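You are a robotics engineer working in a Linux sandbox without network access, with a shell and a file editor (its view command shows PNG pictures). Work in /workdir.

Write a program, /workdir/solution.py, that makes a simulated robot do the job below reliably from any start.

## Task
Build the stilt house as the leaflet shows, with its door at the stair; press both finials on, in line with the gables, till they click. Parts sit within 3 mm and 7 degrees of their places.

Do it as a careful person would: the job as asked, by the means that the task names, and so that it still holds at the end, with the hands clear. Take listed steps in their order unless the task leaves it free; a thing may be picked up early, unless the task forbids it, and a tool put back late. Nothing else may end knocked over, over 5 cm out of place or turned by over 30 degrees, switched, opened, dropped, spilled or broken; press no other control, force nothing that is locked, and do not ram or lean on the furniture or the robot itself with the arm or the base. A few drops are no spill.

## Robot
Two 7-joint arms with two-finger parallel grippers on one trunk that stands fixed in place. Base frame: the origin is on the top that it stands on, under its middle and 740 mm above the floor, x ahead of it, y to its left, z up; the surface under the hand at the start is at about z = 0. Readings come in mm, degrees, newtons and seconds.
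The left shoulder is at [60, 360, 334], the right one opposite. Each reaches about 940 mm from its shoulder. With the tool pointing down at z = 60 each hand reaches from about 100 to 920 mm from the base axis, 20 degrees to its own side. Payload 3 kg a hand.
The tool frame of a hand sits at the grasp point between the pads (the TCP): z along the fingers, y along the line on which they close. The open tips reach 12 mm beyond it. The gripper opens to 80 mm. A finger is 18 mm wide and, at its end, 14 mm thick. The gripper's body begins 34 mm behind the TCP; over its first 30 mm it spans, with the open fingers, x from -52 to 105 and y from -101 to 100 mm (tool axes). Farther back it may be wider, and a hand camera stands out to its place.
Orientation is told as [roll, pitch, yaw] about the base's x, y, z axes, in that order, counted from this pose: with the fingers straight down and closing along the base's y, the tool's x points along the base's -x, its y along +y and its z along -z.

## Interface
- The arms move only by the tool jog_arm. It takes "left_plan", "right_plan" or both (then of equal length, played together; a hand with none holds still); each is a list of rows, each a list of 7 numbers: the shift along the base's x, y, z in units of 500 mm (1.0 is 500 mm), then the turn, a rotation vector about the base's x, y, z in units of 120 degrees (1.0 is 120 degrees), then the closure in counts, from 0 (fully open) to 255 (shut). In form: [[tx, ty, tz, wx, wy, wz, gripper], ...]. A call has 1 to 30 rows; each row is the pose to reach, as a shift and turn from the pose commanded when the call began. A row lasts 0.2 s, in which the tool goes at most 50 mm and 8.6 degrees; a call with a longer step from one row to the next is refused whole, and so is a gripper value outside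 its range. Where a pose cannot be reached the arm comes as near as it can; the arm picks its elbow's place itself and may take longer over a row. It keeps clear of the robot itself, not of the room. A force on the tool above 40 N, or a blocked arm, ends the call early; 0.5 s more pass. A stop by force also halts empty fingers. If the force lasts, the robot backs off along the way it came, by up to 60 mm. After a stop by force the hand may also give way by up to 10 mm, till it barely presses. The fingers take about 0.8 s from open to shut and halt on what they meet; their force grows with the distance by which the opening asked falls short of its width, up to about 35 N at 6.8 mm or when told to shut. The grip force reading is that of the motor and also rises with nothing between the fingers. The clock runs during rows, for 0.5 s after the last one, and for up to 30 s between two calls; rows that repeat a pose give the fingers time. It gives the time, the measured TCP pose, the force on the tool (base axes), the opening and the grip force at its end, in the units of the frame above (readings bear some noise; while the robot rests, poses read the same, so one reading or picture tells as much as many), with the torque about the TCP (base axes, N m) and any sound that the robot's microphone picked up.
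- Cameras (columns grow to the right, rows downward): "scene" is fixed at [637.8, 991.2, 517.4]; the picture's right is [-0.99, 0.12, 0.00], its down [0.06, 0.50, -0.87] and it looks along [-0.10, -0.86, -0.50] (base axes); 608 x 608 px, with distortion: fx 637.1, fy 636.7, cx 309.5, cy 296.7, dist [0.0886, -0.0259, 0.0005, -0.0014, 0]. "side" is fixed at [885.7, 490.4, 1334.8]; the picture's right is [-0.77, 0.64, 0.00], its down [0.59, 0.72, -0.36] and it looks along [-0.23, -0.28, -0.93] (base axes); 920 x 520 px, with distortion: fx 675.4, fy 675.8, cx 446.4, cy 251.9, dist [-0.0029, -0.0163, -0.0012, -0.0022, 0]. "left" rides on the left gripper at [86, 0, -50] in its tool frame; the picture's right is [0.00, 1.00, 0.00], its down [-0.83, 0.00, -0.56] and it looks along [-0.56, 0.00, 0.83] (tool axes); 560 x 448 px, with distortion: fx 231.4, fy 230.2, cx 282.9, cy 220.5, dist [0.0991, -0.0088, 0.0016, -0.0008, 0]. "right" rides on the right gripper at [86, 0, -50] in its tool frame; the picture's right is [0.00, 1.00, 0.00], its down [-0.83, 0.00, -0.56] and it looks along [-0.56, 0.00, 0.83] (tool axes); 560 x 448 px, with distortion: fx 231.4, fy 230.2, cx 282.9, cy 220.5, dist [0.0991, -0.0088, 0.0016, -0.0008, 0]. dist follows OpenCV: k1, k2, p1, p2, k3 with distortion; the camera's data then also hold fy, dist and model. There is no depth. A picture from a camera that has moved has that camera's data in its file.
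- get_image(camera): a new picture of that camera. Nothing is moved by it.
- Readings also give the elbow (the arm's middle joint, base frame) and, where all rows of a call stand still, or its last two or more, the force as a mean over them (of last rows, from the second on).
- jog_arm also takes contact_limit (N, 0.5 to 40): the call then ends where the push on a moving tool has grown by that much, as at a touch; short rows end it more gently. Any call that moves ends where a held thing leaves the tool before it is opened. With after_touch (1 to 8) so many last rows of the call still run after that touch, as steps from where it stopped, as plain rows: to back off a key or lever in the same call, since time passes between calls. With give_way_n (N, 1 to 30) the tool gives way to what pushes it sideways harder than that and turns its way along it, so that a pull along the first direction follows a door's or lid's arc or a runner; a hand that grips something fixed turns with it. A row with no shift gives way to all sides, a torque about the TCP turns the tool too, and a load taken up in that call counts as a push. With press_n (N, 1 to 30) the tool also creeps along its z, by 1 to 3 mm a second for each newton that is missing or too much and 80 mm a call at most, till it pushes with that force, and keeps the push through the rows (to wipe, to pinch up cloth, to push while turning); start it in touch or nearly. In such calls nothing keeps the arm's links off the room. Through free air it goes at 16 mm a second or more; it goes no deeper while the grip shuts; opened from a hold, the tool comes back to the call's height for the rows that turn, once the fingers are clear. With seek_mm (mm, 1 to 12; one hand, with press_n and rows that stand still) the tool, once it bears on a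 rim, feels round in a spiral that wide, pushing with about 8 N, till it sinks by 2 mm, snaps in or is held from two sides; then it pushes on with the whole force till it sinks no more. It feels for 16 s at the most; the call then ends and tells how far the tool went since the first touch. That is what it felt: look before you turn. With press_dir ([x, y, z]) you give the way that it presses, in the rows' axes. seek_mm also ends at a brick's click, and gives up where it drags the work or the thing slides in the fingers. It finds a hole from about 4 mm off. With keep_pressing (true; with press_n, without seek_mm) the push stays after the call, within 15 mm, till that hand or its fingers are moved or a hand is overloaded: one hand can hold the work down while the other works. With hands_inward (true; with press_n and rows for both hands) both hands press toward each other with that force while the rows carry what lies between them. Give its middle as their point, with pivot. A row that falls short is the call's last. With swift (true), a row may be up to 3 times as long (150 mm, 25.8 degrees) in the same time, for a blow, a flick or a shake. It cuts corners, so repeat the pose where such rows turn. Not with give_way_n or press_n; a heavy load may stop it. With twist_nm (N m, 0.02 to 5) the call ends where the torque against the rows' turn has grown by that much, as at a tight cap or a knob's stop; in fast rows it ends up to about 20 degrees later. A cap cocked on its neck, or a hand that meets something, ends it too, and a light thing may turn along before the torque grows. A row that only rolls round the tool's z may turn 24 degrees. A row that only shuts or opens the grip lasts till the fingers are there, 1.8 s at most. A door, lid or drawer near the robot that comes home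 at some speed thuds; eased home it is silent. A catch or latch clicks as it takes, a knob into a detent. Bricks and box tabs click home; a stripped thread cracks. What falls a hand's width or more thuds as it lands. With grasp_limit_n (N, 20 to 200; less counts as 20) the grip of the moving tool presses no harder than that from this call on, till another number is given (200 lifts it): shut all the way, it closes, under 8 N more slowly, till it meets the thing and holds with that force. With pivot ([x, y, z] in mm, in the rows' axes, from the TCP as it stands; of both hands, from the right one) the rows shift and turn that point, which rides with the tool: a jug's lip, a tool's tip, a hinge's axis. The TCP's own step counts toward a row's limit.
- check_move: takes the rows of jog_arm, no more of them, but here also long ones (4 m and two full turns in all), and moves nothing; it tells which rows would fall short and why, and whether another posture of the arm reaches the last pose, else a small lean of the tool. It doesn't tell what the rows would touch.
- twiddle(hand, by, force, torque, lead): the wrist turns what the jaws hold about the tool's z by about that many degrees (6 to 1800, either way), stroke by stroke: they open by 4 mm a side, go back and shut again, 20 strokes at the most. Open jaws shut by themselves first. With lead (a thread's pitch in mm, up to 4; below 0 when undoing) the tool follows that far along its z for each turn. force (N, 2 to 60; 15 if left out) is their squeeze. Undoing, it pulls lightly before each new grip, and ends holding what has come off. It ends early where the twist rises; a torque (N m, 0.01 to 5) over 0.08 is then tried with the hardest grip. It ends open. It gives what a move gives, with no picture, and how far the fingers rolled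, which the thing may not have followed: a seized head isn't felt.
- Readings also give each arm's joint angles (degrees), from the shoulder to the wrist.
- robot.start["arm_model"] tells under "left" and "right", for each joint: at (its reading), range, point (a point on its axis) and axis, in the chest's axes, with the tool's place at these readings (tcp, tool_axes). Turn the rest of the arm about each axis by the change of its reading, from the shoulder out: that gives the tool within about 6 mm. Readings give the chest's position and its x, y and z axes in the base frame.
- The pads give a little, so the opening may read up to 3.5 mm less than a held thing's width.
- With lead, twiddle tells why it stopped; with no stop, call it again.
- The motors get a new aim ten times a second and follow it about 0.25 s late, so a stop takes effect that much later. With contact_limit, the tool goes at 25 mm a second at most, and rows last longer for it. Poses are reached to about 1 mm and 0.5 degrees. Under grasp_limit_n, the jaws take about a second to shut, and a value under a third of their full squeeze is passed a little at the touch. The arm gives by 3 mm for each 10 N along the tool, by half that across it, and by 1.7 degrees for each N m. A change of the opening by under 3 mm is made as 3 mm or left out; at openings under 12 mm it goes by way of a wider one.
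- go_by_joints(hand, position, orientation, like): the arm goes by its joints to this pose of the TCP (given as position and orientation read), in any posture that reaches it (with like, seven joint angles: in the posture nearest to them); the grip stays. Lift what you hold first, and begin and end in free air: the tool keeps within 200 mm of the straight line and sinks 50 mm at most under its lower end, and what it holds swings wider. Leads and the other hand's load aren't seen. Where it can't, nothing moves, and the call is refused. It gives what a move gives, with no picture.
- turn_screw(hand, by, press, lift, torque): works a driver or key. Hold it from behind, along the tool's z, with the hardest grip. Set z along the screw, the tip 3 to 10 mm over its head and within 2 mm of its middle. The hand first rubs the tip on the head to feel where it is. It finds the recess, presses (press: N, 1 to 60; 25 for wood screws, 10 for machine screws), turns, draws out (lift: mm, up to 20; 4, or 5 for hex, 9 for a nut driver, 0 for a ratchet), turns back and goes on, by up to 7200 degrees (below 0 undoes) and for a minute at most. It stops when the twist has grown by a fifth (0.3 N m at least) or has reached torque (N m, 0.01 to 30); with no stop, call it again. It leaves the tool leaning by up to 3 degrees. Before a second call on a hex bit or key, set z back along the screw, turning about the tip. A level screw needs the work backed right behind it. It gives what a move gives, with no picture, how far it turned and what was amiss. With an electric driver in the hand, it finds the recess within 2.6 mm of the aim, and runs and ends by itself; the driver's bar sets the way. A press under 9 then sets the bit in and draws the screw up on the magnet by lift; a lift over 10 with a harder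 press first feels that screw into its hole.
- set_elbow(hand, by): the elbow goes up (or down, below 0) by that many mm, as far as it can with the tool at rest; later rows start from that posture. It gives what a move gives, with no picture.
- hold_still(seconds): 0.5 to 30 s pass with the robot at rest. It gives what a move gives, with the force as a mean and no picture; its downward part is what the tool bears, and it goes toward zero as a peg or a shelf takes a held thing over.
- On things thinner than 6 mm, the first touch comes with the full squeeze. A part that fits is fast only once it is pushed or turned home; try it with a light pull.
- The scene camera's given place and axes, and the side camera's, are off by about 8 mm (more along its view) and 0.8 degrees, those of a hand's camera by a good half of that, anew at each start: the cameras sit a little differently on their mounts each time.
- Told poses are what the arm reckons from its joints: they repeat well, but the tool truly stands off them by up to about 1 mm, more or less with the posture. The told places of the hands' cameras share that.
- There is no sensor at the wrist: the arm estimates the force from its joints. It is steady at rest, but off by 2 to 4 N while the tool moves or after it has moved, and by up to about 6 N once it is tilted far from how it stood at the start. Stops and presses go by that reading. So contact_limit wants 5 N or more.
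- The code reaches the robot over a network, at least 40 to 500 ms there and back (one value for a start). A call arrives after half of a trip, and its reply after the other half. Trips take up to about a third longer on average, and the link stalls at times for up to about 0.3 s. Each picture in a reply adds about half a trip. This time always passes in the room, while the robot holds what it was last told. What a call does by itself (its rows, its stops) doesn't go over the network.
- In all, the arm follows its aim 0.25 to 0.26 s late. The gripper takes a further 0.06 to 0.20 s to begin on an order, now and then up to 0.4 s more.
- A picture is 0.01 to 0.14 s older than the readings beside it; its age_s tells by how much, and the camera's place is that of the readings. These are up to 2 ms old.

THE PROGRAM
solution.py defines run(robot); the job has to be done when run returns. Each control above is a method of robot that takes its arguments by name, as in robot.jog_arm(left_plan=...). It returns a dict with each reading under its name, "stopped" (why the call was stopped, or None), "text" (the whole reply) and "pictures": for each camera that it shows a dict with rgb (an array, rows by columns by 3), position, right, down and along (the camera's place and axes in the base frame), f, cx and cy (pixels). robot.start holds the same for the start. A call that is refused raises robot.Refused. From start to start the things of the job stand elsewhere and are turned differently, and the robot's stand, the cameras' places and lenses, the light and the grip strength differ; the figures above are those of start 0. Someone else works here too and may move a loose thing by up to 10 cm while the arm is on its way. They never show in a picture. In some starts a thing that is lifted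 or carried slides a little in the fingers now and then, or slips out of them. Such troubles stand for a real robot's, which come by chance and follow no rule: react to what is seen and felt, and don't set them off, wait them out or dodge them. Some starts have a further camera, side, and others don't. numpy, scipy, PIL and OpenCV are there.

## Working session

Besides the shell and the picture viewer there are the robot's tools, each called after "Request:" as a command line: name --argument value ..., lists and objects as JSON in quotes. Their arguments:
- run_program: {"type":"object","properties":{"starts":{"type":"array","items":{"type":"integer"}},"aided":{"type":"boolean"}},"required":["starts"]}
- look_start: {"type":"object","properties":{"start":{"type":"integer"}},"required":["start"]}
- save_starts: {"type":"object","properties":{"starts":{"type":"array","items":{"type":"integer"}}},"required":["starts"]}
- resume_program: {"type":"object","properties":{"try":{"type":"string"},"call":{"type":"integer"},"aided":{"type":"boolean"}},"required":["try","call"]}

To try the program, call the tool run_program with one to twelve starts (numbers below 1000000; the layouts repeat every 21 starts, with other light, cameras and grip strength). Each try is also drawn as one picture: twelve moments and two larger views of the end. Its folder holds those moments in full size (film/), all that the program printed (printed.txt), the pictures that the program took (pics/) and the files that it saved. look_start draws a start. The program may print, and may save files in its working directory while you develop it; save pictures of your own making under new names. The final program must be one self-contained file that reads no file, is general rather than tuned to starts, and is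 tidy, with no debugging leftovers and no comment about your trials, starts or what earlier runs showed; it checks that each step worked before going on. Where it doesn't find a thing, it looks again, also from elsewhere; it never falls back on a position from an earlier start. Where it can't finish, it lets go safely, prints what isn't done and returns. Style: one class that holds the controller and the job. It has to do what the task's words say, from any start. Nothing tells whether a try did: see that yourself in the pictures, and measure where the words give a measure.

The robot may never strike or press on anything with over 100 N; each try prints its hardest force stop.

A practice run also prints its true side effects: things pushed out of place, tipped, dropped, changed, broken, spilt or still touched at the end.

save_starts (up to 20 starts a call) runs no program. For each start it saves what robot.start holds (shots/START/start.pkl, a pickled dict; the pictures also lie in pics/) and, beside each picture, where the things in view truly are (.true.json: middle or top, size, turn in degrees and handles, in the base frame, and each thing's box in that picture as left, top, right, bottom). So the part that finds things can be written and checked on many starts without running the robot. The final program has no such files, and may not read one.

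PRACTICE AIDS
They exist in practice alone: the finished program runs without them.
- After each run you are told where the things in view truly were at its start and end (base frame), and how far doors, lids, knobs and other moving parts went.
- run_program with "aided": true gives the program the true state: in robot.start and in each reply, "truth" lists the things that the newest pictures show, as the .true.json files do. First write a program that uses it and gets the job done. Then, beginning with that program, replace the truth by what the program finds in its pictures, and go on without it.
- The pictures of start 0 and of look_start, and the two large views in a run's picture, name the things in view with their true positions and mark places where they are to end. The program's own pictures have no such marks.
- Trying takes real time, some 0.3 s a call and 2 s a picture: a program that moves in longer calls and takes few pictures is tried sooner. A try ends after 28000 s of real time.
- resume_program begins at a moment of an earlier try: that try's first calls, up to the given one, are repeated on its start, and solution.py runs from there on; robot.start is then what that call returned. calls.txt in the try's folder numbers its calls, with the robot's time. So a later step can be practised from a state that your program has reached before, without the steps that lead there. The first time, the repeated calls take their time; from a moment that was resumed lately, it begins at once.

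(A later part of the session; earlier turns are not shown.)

```bash
cd /workdir; cat src/p91_handle.py
```

```text
    # ------------------------------------------------------------------ picking and placing

    def house(self):
        return [self.board] + [thing for thing in self.things if thing.seat]

    @staticmethod
    def home(seat):
        """The pose of a part that sits in a seat."""
        return seat.base.pose @ seat.pose

    def lose(self, thing, reason):
        """Puts a thing down as missing, and ends the present attempt."""
        self.miss(thing)
        raise RuntimeError(f"the {thing.kind} {reason}")

    def confirm(self, thing, views):
        """Measures a lying part anew."""
        turn = thing.kind != "jar" or abs(thing.pose[2, 2]) < 0.9
        merit = self.search_about(thing, views, thing.pose, self.spread((2, 2, 0), (0, 0, 3 * turn)),
                                  self.on_level(2, 4 * turn))
        if merit < (0.2 if thing.astray else 0.3):
            self.lose(thing, "is not where it was")

    def lift(self, arm, rise):
        """Takes a tool up from a grip, slowly at first."""
        start, slow, out, top = (self.over(arm.tool, height) for height in (0, 15, 30, rise))
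        self.jog(arm, self.line(start, slow, 5) + self.line(slow, out, 20) + self.line(out, top, 20))

    def close_on(self, arm, thing, grasp, poses):
        """Leads open fingers through poses onto a part and shuts them. Tells whether they hold it."""
        opening = arm.opening
        self.jog(arm, poses, contact_limit=9)
        if norm((arm.tool - poses[-1])[:, 3]) < 2.5:
            self.set_opening(arm, 0)
            if max(0 if grasp.rough else grasp.width - 4.5, 1.5) < arm.opening < grasp.width + 3:
                arm.load, arm.grasp = thing, inv(arm.tool) @ thing.pose
                arm.width = min(grasp.width, arm.opening + 1.5)
                return True
            self.set_opening(arm, opening)
        return False

    def grip(self, thing, plan):
        """Comes down on a part and takes hold of it."""
        top, out, near, tool = (self.over(thing.pose @ plan.grasp.tool, height)
                                for height in (plan.pick.rise, 29, 3, 0))
        self.glide(plan.arm, top)
        way = self.line(top, out, 10) + self.line(out, near, 10) + self.line(near, tool, 1)
        if not self.close_on(plan.arm, thing, plan.grasp, way):
            plan.arm.vain.append(tool)
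            self.lift(plan.arm, plan.pick.rise)
            self.lose(thing, "is not felt where it was seen")

    def approach(self, plan):
        self.set_opening(plan.arm, plan.pick.low.opening)
        self.travel(plan.arm, plan.pick.top)

    def pick(self, thing, plan):
        """Goes to a part, looks whether it is still there, grips it and lifts it."""
        self.approach(plan)
        self.confirm(thing, [self.look(plan.arm)])
        self.grip(thing, plan)
        self.lift(plan.arm, plan.pick.rise)

    def two_views(self, arm):
        """A view of each hand; where they disagree, that of this hand counts."""
        views = [self.look(arm), self.look(self.other(arm))]
        views[0].play, views[1].play = 0.15, 1.0
        return views

    def measure_house(self, views):
        self.fit(views, [(self.house(), self.spread((1.5, 1.5, 0.4), (0.02, 0.02, 0.5)))], (5, 3, 2))

    def both_views(self, arm):
        """A view of each hand, and the house measured anew as the working hand sees it."""
        views = self.two_views(arm)
        self.measure_house(views)
        if self.merit(self.board, views) < 0.2:
            self.lose(self.board, "is not where it was")
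        return views

    def search_load(self, arm, views, slack):
        """Seeks a held part in the plane of the pads, more widely if it has slid. Tells its merit."""
        for shift, turn, count in ((4, 5, 1200), (12, 5, 5000), (16, 20, 6000), (4, 5, 1200)):
            start, slide = arm.load.pose, self.spread((shift, 0.3, shift), (0.5, turn, 0.5), arm.tool)
            merit = self.search_about(arm.load, views, arm.tool, slide, slack, count)
            if merit > 0.6 and self.travelled(arm.load, start) < 2:
                break
        return merit

    def measure_load(self, arm, views, base=None):
        """Measures how a part sits in the fingers, and where the part that is to bear it is.

        Tells whether the part is made out, and how far it has slid.
        """
        load, start = arm.load, arm.load.pose
        slack = self.spread((1.5, 0.5, 1.5), (0.7, 2, 0.7), arm.tool)
        merit = self.search_load(arm, views, slack)
        plain = merit > self.LEAST_MERIT + 0.1 * (self.travelled(load, start) > 10)
        if not plain:
            load.pose = start
        groups = [([load], slack)]
        if base:
            groups.append(([base], self.spread((0.4, 0.4, 0.3), (0.1, 0.1, 0.3))))
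        if base and base is not self.board:
            groups.append((self.without(self.house(), [base]), self.spread(0.2, 0.05)))
        self.fit(views, groups, (3, 2, 1.5, 1.5))
        arm.grasp = inv(arm.tool) @ load.pose
        return plain, self.travelled(load, start)

    def lower(self, arm, goal, entry):
        """Lowers a held part into its place. Tells how far above it the part has stopped."""
        tool = goal @ inv(arm.grasp)
        high = self.raised(tool, entry + 2)
        if self.glide(arm, high, 5, contact_limit=12):
            self.jog(arm, [high] + self.line(high, self.raised(tool, -0.8), 1.5), contact_limit=8)
        return arm.tool[2, 3] - tool[2, 3]

    def rub_in(self, arm, height, radius):
        """Leads a part that bears on a rim round a spiral, so lightly that what is below stays.

        The part stands that high above its place; tells how high it stands afterwards.
        """
        level, shares = arm.tool[2, 3] - height, np.linspace(0, 1, 19)
        places = radius * (0.4 + 0.6 * shares) * np.exp(4.5j * np.pi * shares)
        spiral = [self.moved(arm.tool, (place.real, place.imag, 0)) for place in places]
        self.jog(arm, spiral + [arm.tool], press_n=2, press_dir=[0, 0, -1])
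        self.glide(arm, self.raised(arm.tool, level - 0.8 - arm.tool[2, 3]), 1.5, contact_limit=8)
        return arm.tool[2, 3] - level

    def release(self, arm, access):
        arm.load = None
        self.set_opening(arm, access.low.opening)
        self.lift(arm, access.rise)

    def put_down(self, plan):
        """Sets a held part down on the table."""
        arm, thing = plan.arm, plan.arm.load
        self.travel(arm, plan.place.top)
        self.measure_load(arm, [self.look(arm)])
        access = self.way_in(thing, self.raised(plan.pose, 3))
        self.lower(arm, self.raised(plan.pose, -2), 8)
        self.release(arm, access)
        thing.pose, thing.astray = plan.pose, False

    def drag(self, thing, plan):
        """Draws a part along with a corner of the shut fingers in its window, and then looks for it."""
        arm, shift = plan.arm, (plan.place.low.tool - plan.pick.low.tool)[:3, 3] * (1, 1, 0)
        self.approach(plan)
        self.confirm(thing, [self.look(arm)])
        top, out, tool = (self.over(thing.pose @ plan.grasp.tool, height)
                          for height in (plan.pick.rise, 29, 0))
        self.glide(arm, top)
        self.jog(arm, self.line(top, out, 10) + self.line(out, self.raised(tool, -7), 4), contact_limit=6)
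        strokes = int(norm(shift) / 46) + 1
        for _ in range(strokes if norm((arm.tool - tool)[:, 3]) < 8 else 0):
            stroke = [arm.tool] * 4 + self.line(arm.tool, self.moved(arm.tool, shift / strokes), 3)
            if not self.jog(arm, stroke, press_n=5, press_dir=[0, 0, -1]):
                break
        thing.pose = self.moved(thing.pose, (arm.tool - tool)[:3, 3])
        self.lift(arm, plan.place.rise)
        self.lose(thing, "had to be drawn out")

    def hand_over(self, plan):
        """Passes a held part to the other hand."""
        giver, taker, thing = plan.first.arm, plan.second.arm, plan.first.arm.load
        self.park(taker)
        self.set_opening(taker, plan.taking.near.opening)
        self.travel(giver, plan.giving.near)
        if not self.try_travel(taker, plan.taking.away):
            raise RuntimeError("the hands do not get together")
        self.measure_load(giver, self.two_views(taker))
        if not self.hands_fit(self.present_grasp(giver), plan.second.grasp, 2):
            raise RuntimeError(f"the {thing.kind} has slid too far in the fingers")
        tool = thing.pose @ plan.second.grasp.tool
        self.glide(taker, tool @ self.pose((0, 0, -60)))
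        taken = self.close_on(taker, thing, plan.second.grasp, self.line(taker.tool, tool, 10))
        leaver, stances = (giver, plan.giving) if taken else (taker, plan.taking)
        leaver.load = None
        self.set_opening(leaver, stances.near.opening)
        self.glide(leaver, leaver.tool @ inv(stances.near.tool) @ stances.away.tool, 15)
        if not taken:
            raise RuntimeError(f"the other hand does not get hold of the {thing.kind}")
        self.measure_load(taker, self.two_views(taker))

    def bring_over(self, arm, seat, twin):
        """Carries a held part high over its seat, and looks at it from new sides till it is plain."""
        thing, watcher = arm.load, self.other(arm)
        for _ in range(3):
            access = self.way_in(thing, self.home(seat) @ twin)
            self.travel(arm, access.top)
            self.post_watcher(thing, access, seat.entry + 7)
            plain, slide = self.measure_load(arm, self.both_views(arm), seat.base)
            if plain and slide < 5:
                break
            watcher.vain.append(watcher.tool)

    def hover(self, arm, seat, twin):
        """Holds a part just over its seat and measures both there. Returns the stances for going in.

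        A gable comes down a little farther out, so that it passes the ends of the walls.
        """
        access = self.way_in(arm.load, self.home(seat) @ twin)
        outward = (seat.kind == "gable") * self.unit((self.home(seat) - seat.base.pose)[:2, 3])
        for _ in range(3):
            self.glide(arm, self.moved(access.low.tool, (*4 * outward, seat.entry + 7)), 15, contact_limit=12)
            _, slide = self.measure_load(arm, self.both_views(arm), seat.base)
            access = self.way_in(arm.load, self.home(seat) @ twin)
            if slide < 4:
                break
        return access

    def goes_in(self, arm, seat, aim):
        """Lowers a held part toward a seat and rubs it in if need be. Tells whether it is in."""
        height = self.lower(arm, aim, seat.entry)
        for radius in () if seat.kind == "finial" else (2, 3.2):
            if 0.35 * seat.entry <= height < seat.entry + 3:
                height = self.rub_in(arm, height, radius)
        return height < 0.35 * seat.entry

    def insert(self, arm, seat, twin):
        """Sets a held part into its seat. If it stays out, it is lifted and tried a little aside."""
        thing = arm.load
        self.bring_over(arm, seat, twin)
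        top = arm.tool[2, 3]
        try:
            for nudge in self.NUDGES:
                access = self.hover(arm, seat, twin)
                goal = self.home(seat) @ twin
                along_pads = self.unit(np.cross(access.low.tool[:3, 1], (0, 0, 1)))
                if self.goes_in(arm, seat, self.moved(goal, nudge * along_pads)):
                    self.release(arm, access)
                    thing.pose = goal
                    return
            arm.vain.append(arm.tool)
            raise RuntimeError(f"the {thing.kind} does not go in")
        except RuntimeError:
            self.lift(arm, max(30, top - arm.tool[2, 3]))
            raise

    def way_in(self, thing, goal):
        """The stances for setting a held part down at a pose."""
        plan = self.plan_move(thing, [goal])
        if not plan:
            raise RuntimeError(f"the {thing.kind} has slid too far in the fingers")
        return plan.place

    def check_seat(self, arm, thing):
        """Measures a part that was let go, and notes whether it sits in a seat."""
        anchor, pose = self.board.pose, thing.pose
        views = self.both_views(arm)
        thing.pose = self.board.pose @ inv(anchor) @ pose
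        if thing.kind == "finial":
            self.measure_roof(views, thing)
        turn = 0 if thing.kind == "jar" else 3
        self.fit(views, [([thing], self.spread(1.5, (2, 2, turn)))], (4, 3, 2, 1.5, 1.5))
        self.settle(thing)
        if self.merit(thing, views) < self.LEAST_MERIT or not thing.seat:
            self.lose(thing, "is not seen in its seat")

    def measure_roof(self, views, finial):
        """Measures how far the roof, with its finials, has slid along its ridge."""
        roof, = self.of_kind("roof")
        group = [roof] + [each for each in self.of_kind("finial") if each.seat or each is finial]
        self.fit(views, [(group, self.spread((3, 0.2, 0.2), 0.1, roof.pose))], (6, 4, 3, 2, 1.5))

    def roof_slip(self):
        """The shift by which the roof stands off its seat along its ridge."""
        roof, = self.of_kind("roof")
        home = self.home(roof.seat)
        return home[:3, 0] * (home[:3, 0] @ (roof.pose - home)[:3, 3])

    def sits(self, thing, seat):
        """Whether a part sits in a seat. A loose finial may be turned anyhow, and the roof may slide."""
        seen = inv(self.home(seat)) @ thing.pose @ self.nearest_twin(thing, seat)
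        loose, turn = seat.kind == "finial" and not seat.clicked, abs(self.twist(np.eye(4), seen))
        off = (seen[:3, 3] - (0, 0, 2 * loose)) * (0.4 if seat.kind == "roof" else 1, 1, 1)
        return (norm(off) < 2.5 + loose and self.lean(seen) < 6 + 4 * loose
                and (turn < 6 or loose or seat.kind == "jar"))

    def settle(self, thing):
        """Notes the seat that a part sits in. One that bears others takes on the seat's sides."""
        seats = (seat for seat in self.seats if seat.kind == thing.kind and self.sits(thing, seat))
        thing.seat = next(seats, None)
        if thing.seat and any(seat.base is thing for seat in self.seats):
            thing.pose = thing.pose @ self.nearest_twin(thing, thing.seat)

    def nearest_twin(self, thing, seat):
        """The turn that leaves a part looking the same and brings it most in line with a seat."""
        return min(thing.shape.twins, key=lambda twin: abs(self.twist(self.home(seat), thing.pose @ twin)))

    def press_on(self, finial, seat):
        """Takes a finial on its peg by its cross, turns it and presses it home.

        The hand also keeps the roof from sliding along its ridge, and draws it back if it has.
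        """
        cross = self.pose((0, 0, 25.5), (0, 0, 90)) @ self.TOOL_DOWN
        grasps = [Record(tool=twin @ cross, width=4, rough=False, cost=0) for twin in finial.shape.twins]
        twin = self.nearest_twin(finial, seat)
        plan = self.plan_move(finial, [self.home(seat) @ twin], grasps)
        if not plan:
            raise RuntimeError("no hand can turn the finial")
        arm = plan.arm
        self.approach(plan)
        self.post_watcher(finial, plan.pick, 0)
        self.check_seat(arm, finial)
        self.grip(finial, plan)
        slip = self.roof_slip()
        tool = self.moved(arm.tool, -slip, (0, 0, self.twist(finial.pose, self.home(seat) @ twin)))
        self.glide(arm, tool, 1)
        for thing in [seat.base] + [each for each in self.of_kind("finial") if each.seat]:
            thing.pose = self.moved(thing.pose, -slip)
        self.clicked = seat.clicked
        for force in (8, 12, 16, 20, 25, 30, 30):
            if not self.clicked:
                self.jog(arm, [self.raised(tool, arm.tool[2, 3] - tool[2, 3])] * 8, press_n=force)
        seat.clicked = self.clicked
        self.release(arm, plan.place)
        finial.pose = self.home(seat) @ twin
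        self.check_seat(arm, finial)
        if not seat.clicked:
            raise RuntimeError("the finial does not click")
```

```bash
cd /workdir; dev/build.sh dev ""; dev/ff.sh > /tmp/ff.out 2>&1; grep -c FAIL /tmp/ff.out; cut -c1-150 /tmp/ff.out
```

```text
0
0 33s 576s r21 p5 door r 0/0 c31 g8 v142/429; jar l 20/20 c32 g7 v164/65; stai l 50/50 c129 g4 v200/70; fini l 40/50 c93 v169/77; fini l 0/0 c2; fini 
1 32s 620s r30 p7 door r 0/0 c23 g8 v142/427; gabl l 0/0 c18 v115/215; jar l 20/20 c31 v211/96; stai l 40/40 c140 g5 v186/97; fini l 40/50 c92 v172/80
2 22s 517s r19 p2 door r 0/0 c31 g8 v142/426; jar l 20/20 c37 g7 v151/33; stai l 30/30 c81 g4 v270/58; fini l 40/50 c92 v171/85; fini l 0/0 c2; fini l
3 28s 582s r27 p6 wind l 0/0 c31 g6 v141/357; door l 0/0 c21 g8 v141/386; gabl l 0/0 c11 v115/255; gabl l 0/0 c11 v115/210; jar l 20/20 c34 v211/48; s
4 31s 581s r28 p3 wind l 10/10 c33 v120/395; door l 0/0 c27 g8 v141/441; gabl l 0/0 c20 v115/182; gabl l 0/0 c20 v115/206; jar l 40/40 c76 g7 v156/35;
5 29s 549s r23 p3 door r 0/0 c21 g8 v141/443; jar l 20/20 c34 g7 v164/79; stai l 30/30 c83 g4 v269/118; fini l 40/50 c94 v169/80; fini l 0/0 c1; fini 
6 27s 528s r23 p3 door r 0/0 c29 g8 v142/442; jar l 20/20 c62 g4 v211/46; stai l 30/30 c81 g4 v269/59; fini l 40/50 c93 v169/77; fini l 0/0 c2; fini l
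7 36s 624s r27 p8 wind l 10/10 c35 v120/414; door r 0/0 c25 g8 v145/431; gabl l 0/0 c19 v115/210; jar l 20/20 c35 v211/62; stai l 30/30 c80 g4 v269/11
8 38s 602s r27 p5 door r 0/0 c28 g8 v141/438; gabl l 0/0 c19 v115/221; jar l 20/20 c33 g7 v164/61; stai l 30/30 c79 g4 v269/59; fini l 40/50 c90 v169/
9 31s 569s r22 p7 door r 0/0 c25 g8 v141/389; gabl l 0/0 c18 v115/202; jar l 20/20 c36 g7 v164/81; stai l 30/30 c82 g4 v269/124; fini l 40/50 c93 g8 v
10 45s 698s r30 p7 wind l 10/10 c33 v120/409; door r 0/0 c26 g8 v104/385; jar l 20/20 c46 g8 v211/68; stai l 0/0 c1 v355/0 ASIDE; stai l 40/40 c107 g4
11 36s 607s r23 p3 wind l 10/10 c33 v120/380; door r 0/0 c26 g8 v145/388; jar l 20/20 c33 g7 v164/72; stai l 10/10 c21 g8 v341/52 ASIDE; stai l 40/40 
12 36s 631s r29 p6 door r 0/0 c28 g8 v140/392; gabl l 0/0 c18 v115/215; jar l 20/20 c31 v211/105; stai l 40/40 c108 g4 v169/87; fini l 40/50 c91 v172/
13 40s 597s r24 p5 door r 0/0 c26 g8 v142/430; gabl l 0/0 c18 v115/213; jar l 20/20 c34 v211/55; stai l 40/40 c103 g4 v168/115; fini l 40/50 c93 v169/
14 27s 571s r23 p4 wind l 10/10 c33 v121/352; door l 0/0 c26 g8 v141/433; jar l 20/20 c48 g8 v211/56; stai l 40/40 c118 g4 v186/79; fini l 20/70 c100 
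15 33s 584s r25 p6 wind l 10/10 c35 g8 v120/385; door r 0/0 c24 g8 v141/386; jar l 30/30 c64 v143/72; stai l 40/40 c104 g4 v169/88; fini l 40/50 c91 g
16 29s 602s r26 p2 door l 0/0 c27 g8 v141/424; jar l 30/30 c64 g5 v145/61; stai l 50/50 c101 v175/0 ASIDE; stai l 30/30 c83 g4 v268/41; fini l 40/50 c
17 34s 590s r29 p3 door r 0/0 c29 g8 v104/436; jar l 20/20 c32 g7 v164/36; stai l 10/10 c23 g7 v341/101 ASIDE; stai l 40/40 c116 g5 v242/68; fini l 40
18 42s 621s r23 p5 wind l 10/10 c35 g8 v121/378; door r 0/0 c24 g8 v145/388; jar l 20/20 c35 g7 v164/73; stai l 0/0 c1 v355/0 ASIDE; stai l 40/40 c107
19 38s 627s r22 p8 wind l 10/10 c26 v120/402; door l 0/0 c19 g8 v141/446; gabl l 0/0 c12 v115/211; gabl l 0/0 c17 v109/254; jar l 20/20 c35 g7 v164/62
20 28s 588s r24 p7 door r 0/0 c25 g8 v141/425; gabl l 0/0 c19 v115/205; jar l 20/20 c35 v210/54; stai l 40/40 c105 g4 v168/114; fini l 40/50 c92 v169/
```

```bash
cd /workdir; cat dev/fake3.py; cat dev/t17.py; cat src/p3_arm.py
```

```text
"""fake3.py seeds: the kinematic stand-in on made-up layouts"""
from fake import *
import os
from scipy.spatial.distance import cdist
np.set_printoptions(precision=0,suppress=True,linewidth=200)
def pool():
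    if not os.path.exists('/tmp/pool.pkl'):
        D={}
        for s in range(21):
            b=layout(s)
            for t in b.things: D.setdefault(t.kind,[]).append(b.middle(t)[:2])
        pickle.dump(D,open('/tmp/pool.pkl','wb'))
    return pickle.load(open('/tmp/pool.pkl','rb'))
def made(seed):
    rng=np.random.default_rng(seed); b=layout(seed%21); D=pool(); edge={10:693,19:648}.get(seed%21,745)
    pts=lambda t:b.carry(t.pose,t.shape.cloud.T[::3])[:,:2]
    while True:
        done=[t for t in b.things if 'rack' in t.kind]
        for kind in('leaflet','board','roof','floor','stair','jar','finial'):
            for t in b.of_kind(kind):
                for _ in range(300):
                    p=D[kind][rng.integers(len(D[kind]))]+rng.normal(size=2)*(10 if kind=='leaflet' else 20 if kind=='board' else 35)
                    t.pose=b.pose((*p,0),(0,0,rng.uniform(-13,15))) if kind=='leaflet' else b.spun(rng.uniform(0,360))@t.pose
                    if kind!='leaflet': t.pose=b.moved(t.pose,(*(p-b.middle(t)[:2]),0))
                    P=pts(t)
                    if P[:,0].max()<edge-10 and (kind=='leaflet' or (norm(P-(35,360),axis=1).min()>190 and P[:,1].max()<650)) and all(cdist(P,pts(o)).min()>(11 if 'rack' in o.kind else 18) and not b.covered(o.shape.planes,b.carry(inv(o.pose),b.on_plane(P,2.))).any() for o in done): done.append(t); break
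        if len(done)==len([t for t in b.things if t.kind not in('stilt','gable','window wall','door wall')]): break
    P=np.vstack([b.carry(t.pose,t.shape.corners)[:,:2] for t in b.things]); b.table=P.min(0),P.max(0)
    return b
if __name__=='__main__':
    for s in map(int,sys.argv[1:]):
        b=made(s); log=[]; faked(b,log); t0=time.time(); r='ok'
        import io,contextlib; out=io.StringIO()
        try:
            with contextlib.redirect_stdout(out): b.build(); b.clear_hands()
        except Exception as e: r='FAIL '+(str(e) if isinstance(e,RuntimeError) else traceback.format_exc())
        print(s,r,f'{time.time()-t0:.0f}s',' '.join(l[:4]+'.A' for l in log if 'ASIDE' in l),*[l[:30] for l in log if l[0] in'!P'],out.getvalue().replace('Trying again: ','').replace('\n',' ')[:150],flush=True)
"""t17.py seed n [goal|pick]: why no hand gets to seat n's goal, or to its part"""
from fake3 import *
import collections
def built(seed,n):
    b=made(seed); b.seats=b.make_seats()
    for seat in b.seats[:n]:
        t=b.candidates(seat)[0]; t.pose=b.home(seat); t.seat=seat; seat.clicked=True
    return b
def reason(b,a,th,pose,g,o):
    tool,things=pose@g.tool,b.standing(th); st=b.stance(a,tool,opening=o,load=th,grasp=inv(g.tool))
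    if not st: return 'no ik' if b.posture_for(a,tool) is None else 'strain'
    if b.link_gap(st,things)<14: return 'link '+min((b.link_gap(st,[t]),t.kind) for t in things)[1]*int(b.link_gap(st,[])>14)
    return 'OK' if b.access(a,th,pose,g,o) else 'way'
def why(b,th,poses,most,grasps=None,slacks=(3,5,8)):
    C=collections.defaultdict(list); things=b.standing(th); seen=set()
    for pose in poses:
      for g in grasps or b.grasps(th.shape):
        tool=pose@g.tool; lean=b.lean(tool,(0,0,-1)); key=(tool+.013).round(1).tobytes()
        if lean>most or key in seen or b.least(b.hand_boxes(10),tool,2)<=-1: continue
        seen.add(key); c,o=b.room_at(th,pose,g,slacks,False)
        if not o:
            gaps=[(min(b.hand_gap(b.over(tool,h),g.width+6,[t],10) for h in (0,12,30,60)),t.kind) for t in things]
            m=min(gaps); C['table' if m[0]<2 and max(gaps)[0]<2 else m[1] if m[0]<2 else 'own'].append(0); continue
        for a in b.arms.values(): C[a.name[0]+' '+reason(b,a,th,pose,g,o)].append((round(b.twist(b.TOOL_DOWN,tool)),round(lean),round(c+g.cost)))
    for k,v in sorted(C.items()): print('  ',k,len(v),sorted(v,key=lambda x:x[2])[:5] if v[0] else '')
if __name__=='__main__':
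    b=built(int(sys.argv[1]),int(sys.argv[2])); seat=b.seats[int(sys.argv[2])]
    for th in b.candidates(seat):
        print(th.kind,b.middle(th),'seat',b.home(seat)[:3,3])
        if sys.argv[3]=='goal': why(b,th,b.goals(seat)[:1 if th.kind=='jar' else 99],95); break
        why(b,th,[th.pose],65,None if sys.argv[3]=='pick' else b.rough_grasps(th),(2.5,4,7,10))
    # ------------------------------------------------------------------ the arms

    def make_arm(self, hand):
        start = self.robot.start
        model = start["arm_model"][hand]
        chest = self.pose(start["chest position"])
        chest[:3, :3] = np.transpose(start["chest axes"])
        home = self.pose(model["tcp"])
        home[:3, :3] = Rotation.from_matrix(np.transpose(model["tool_axes"])).as_matrix()
        return Record(name=hand, at=np.array(model["at"]), limits=np.array(model["range"]),
                      points=self.carry(chest, np.array(model["point"])), home=chest @ home,
                      axes=self.unit(np.array(model["axis"]) @ chest[:3, :3].T),
                      eye=np.eye(4), sightings=[], bias=np.zeros(3), white=None,
                      vain=[], view=None, closure=0, load=None, grasp=None, width=0)

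    def note_readings(self, reply):
        for hand, arm in self.arms.items():
            arm.told = self.pose(reply[f"{hand}_position"])
            arm.told[:3, :3] = Rotation.from_euler(
                "xyz", reply[f"{hand}_orientation"], degrees=True).as_matrix()
            arm.told = arm.told @ self.TOOL_DOWN
            arm.tool = self.moved(arm.told, arm.bias)
            arm.joints = np.array(reply[f"{hand}_joint angles"], float)
            arm.opening = reply[f"{hand}_gripper_width"]
            arm.force = np.array(reply[f"{hand}_wrist_force"], float)
            if arm.load:
                arm.load.pose = arm.tool @ arm.grasp

    def other(self, arm):
        return self.arms["left" if arm.name == "right" else "right"]

    @staticmethod
    def chain(arm, joints):
        """The tool's pose, and a point and the axis of each joint, at these angles."""
        turns = Rotation.from_rotvec(arm.axes * np.radians(joints - arm.at)[:, None]).as_matrix()
        link, points, axes = np.eye(4), np.empty((7, 3)), np.empty((7, 3))
        for k, turn in enumerate(turns):
            points[k] = link[:3, :3] @ arm.points[k] + link[:3, 3]
            axes[k] = link[:3, :3] @ arm.axes[k]
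            link[:3, :3] = link[:3, :3] @ turn
            link[:3, 3] = points[k] - link[:3, :3] @ arm.points[k]
        return link @ arm.home, points, axes

    def solve(self, arm, goal, joints, rounds=8):
        """Joint angles near the given ones that reach a pose, or None."""
        low, high = arm.limits[:, 0] + 2, arm.limits[:, 1] - 2
        for _ in range(rounds):
            tool, points, axes = self.chain(arm, joints)
            shift, turn = self.difference(tool, goal)
            if norm(shift) < 1 and norm(turn) < 0.5:
                return joints
            error = np.concatenate([shift / 300, np.radians(turn)])
            error *= min(1, 0.5 / norm(error))
            rates = np.hstack([np.cross(axes, tool[:3, 3] - points) / 300, axes]).T
            for _ in range(2):
                step = np.degrees(rates.T @ np.linalg.solve(rates @ rates.T + 1e-3 * np.eye(6),
                                                            error))
                stuck = ((joints <= low) & (step < 0)) | ((joints >= high) & (step > 0))
                if not stuck.any():
                    break
                rates[:, stuck] = 0
            joints = np.clip(joints + step, low, high)
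        return None

    def posture_for(self, arm, goal):
        """Joint angles for a pose, found from the plain posture that faces it."""
        x, y, _ = goal[:3, 3] - 200 * goal[:3, 2] - arm.points[0]
        joints = np.array([np.degrees(np.arctan2(y, x)) * arm.axes[0, 2], 10, 0, 125, 0, 45, 0])
        tool, _, axes = self.chain(arm, joints)
        twist = self.twist(tool, goal) * np.sign(axes[6, 2])
        middle = arm.limits[6].mean()
        joints[6] = np.clip((twist - middle + 180) % 360 - 180 + middle, *arm.limits[6])
        return self.solve(arm, goal, joints, rounds=25)

    @staticmethod
    def twist(start, end):
        """The part about the vertical of the turn between two poses."""
        turn = end[..., :2, :3] @ start[:2, :3].T
        return np.degrees(np.arctan2(turn[..., 1, 0] - turn[..., 0, 1], turn[..., 0, 0] + turn[..., 1, 1]))

    def link_balls(self, arm):
        """Rows of middle and radius that enclose the arm from its elbow to its flange."""
        tool, points, axes = self.chain(arm, arm.joints)
        elbow, wrist, flange = points[3], points[4], points[6]
        back = axes[4] * np.sign(axes[4] @ (elbow - wrist))
        balls = [(*points[2], 72), (*elbow, 75), (*wrist, 56)]
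        balls += [(*(wrist + back * length), 60) for length in (90, 170, 250, 330)]
        balls += [(*(wrist + back * length + axes[5] * side), 52)
                  for length in (0, 80) for side in (-70, 70)]
        balls += [(*(flange - tool[:3, 2] * length), 52) for length in (50, 105, 145)]
        return np.array(balls)

    def foot_balls(self):
        """Rows of middle and radius that enclose the columns under both shoulders."""
        return np.array([(x + ahead, y, z, radius) for x, y, _ in
                         (arm.points[0] for arm in self.arms.values())
                         for ahead, z, radius in ((-25, 20, 105), (0, 110, 70), (0, 190, 68),
                                                  (0, 260, 75), (0, 335, 125))])

    def arm_balls(self, arm):
        """Rows of middle and radius that enclose the arm with its hand and its load."""
        hand = np.array([(0, -70, -70, 52), (0, 0, -70, 58), (0, 70, -70, 52), (0, 0, -130, 90),
                         (85, 0, -55, 30), (0, -35, -10, 38), (0, 35, -10, 38)], float)
        if arm.load:
            hand = np.vstack([hand, [*self.carry(arm.grasp, arm.load.shape.middle),
                                     arm.load.shape.radius]])
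        hand[:, :3] = self.carry(arm.tool, hand[:, :3])
        return np.vstack([self.link_balls(arm), hand])

    @staticmethod
    def hand_boxes(opening):
        """The hand in its tool frame as boxes by two corners; the first four are the fingers."""
        half = opening / 2
        return np.array([[(-9.5, half, -10), (9.5, half + 15, 12)],
                         [(-9.5, -half - 15, -10), (9.5, -half, 12)],
                         [(-11, half, -36), (11, half + 26, -10)],
                         [(-11, -half - 26, -36), (11, -half, -10)],
                         [(-21, -102, -52), (21, 102, -34)],
                         [(-32, -104, -105), (32, 104, -52)],
                         [(-53, -18, -88), (-27, 18, -37)],
                         [(70, -16, -90), (107, 16, -43)],
                         [(30, -8, -100), (75, 8, -65)],
                         [(-47, -100, -155), (47, 100, -100)]], float)
```

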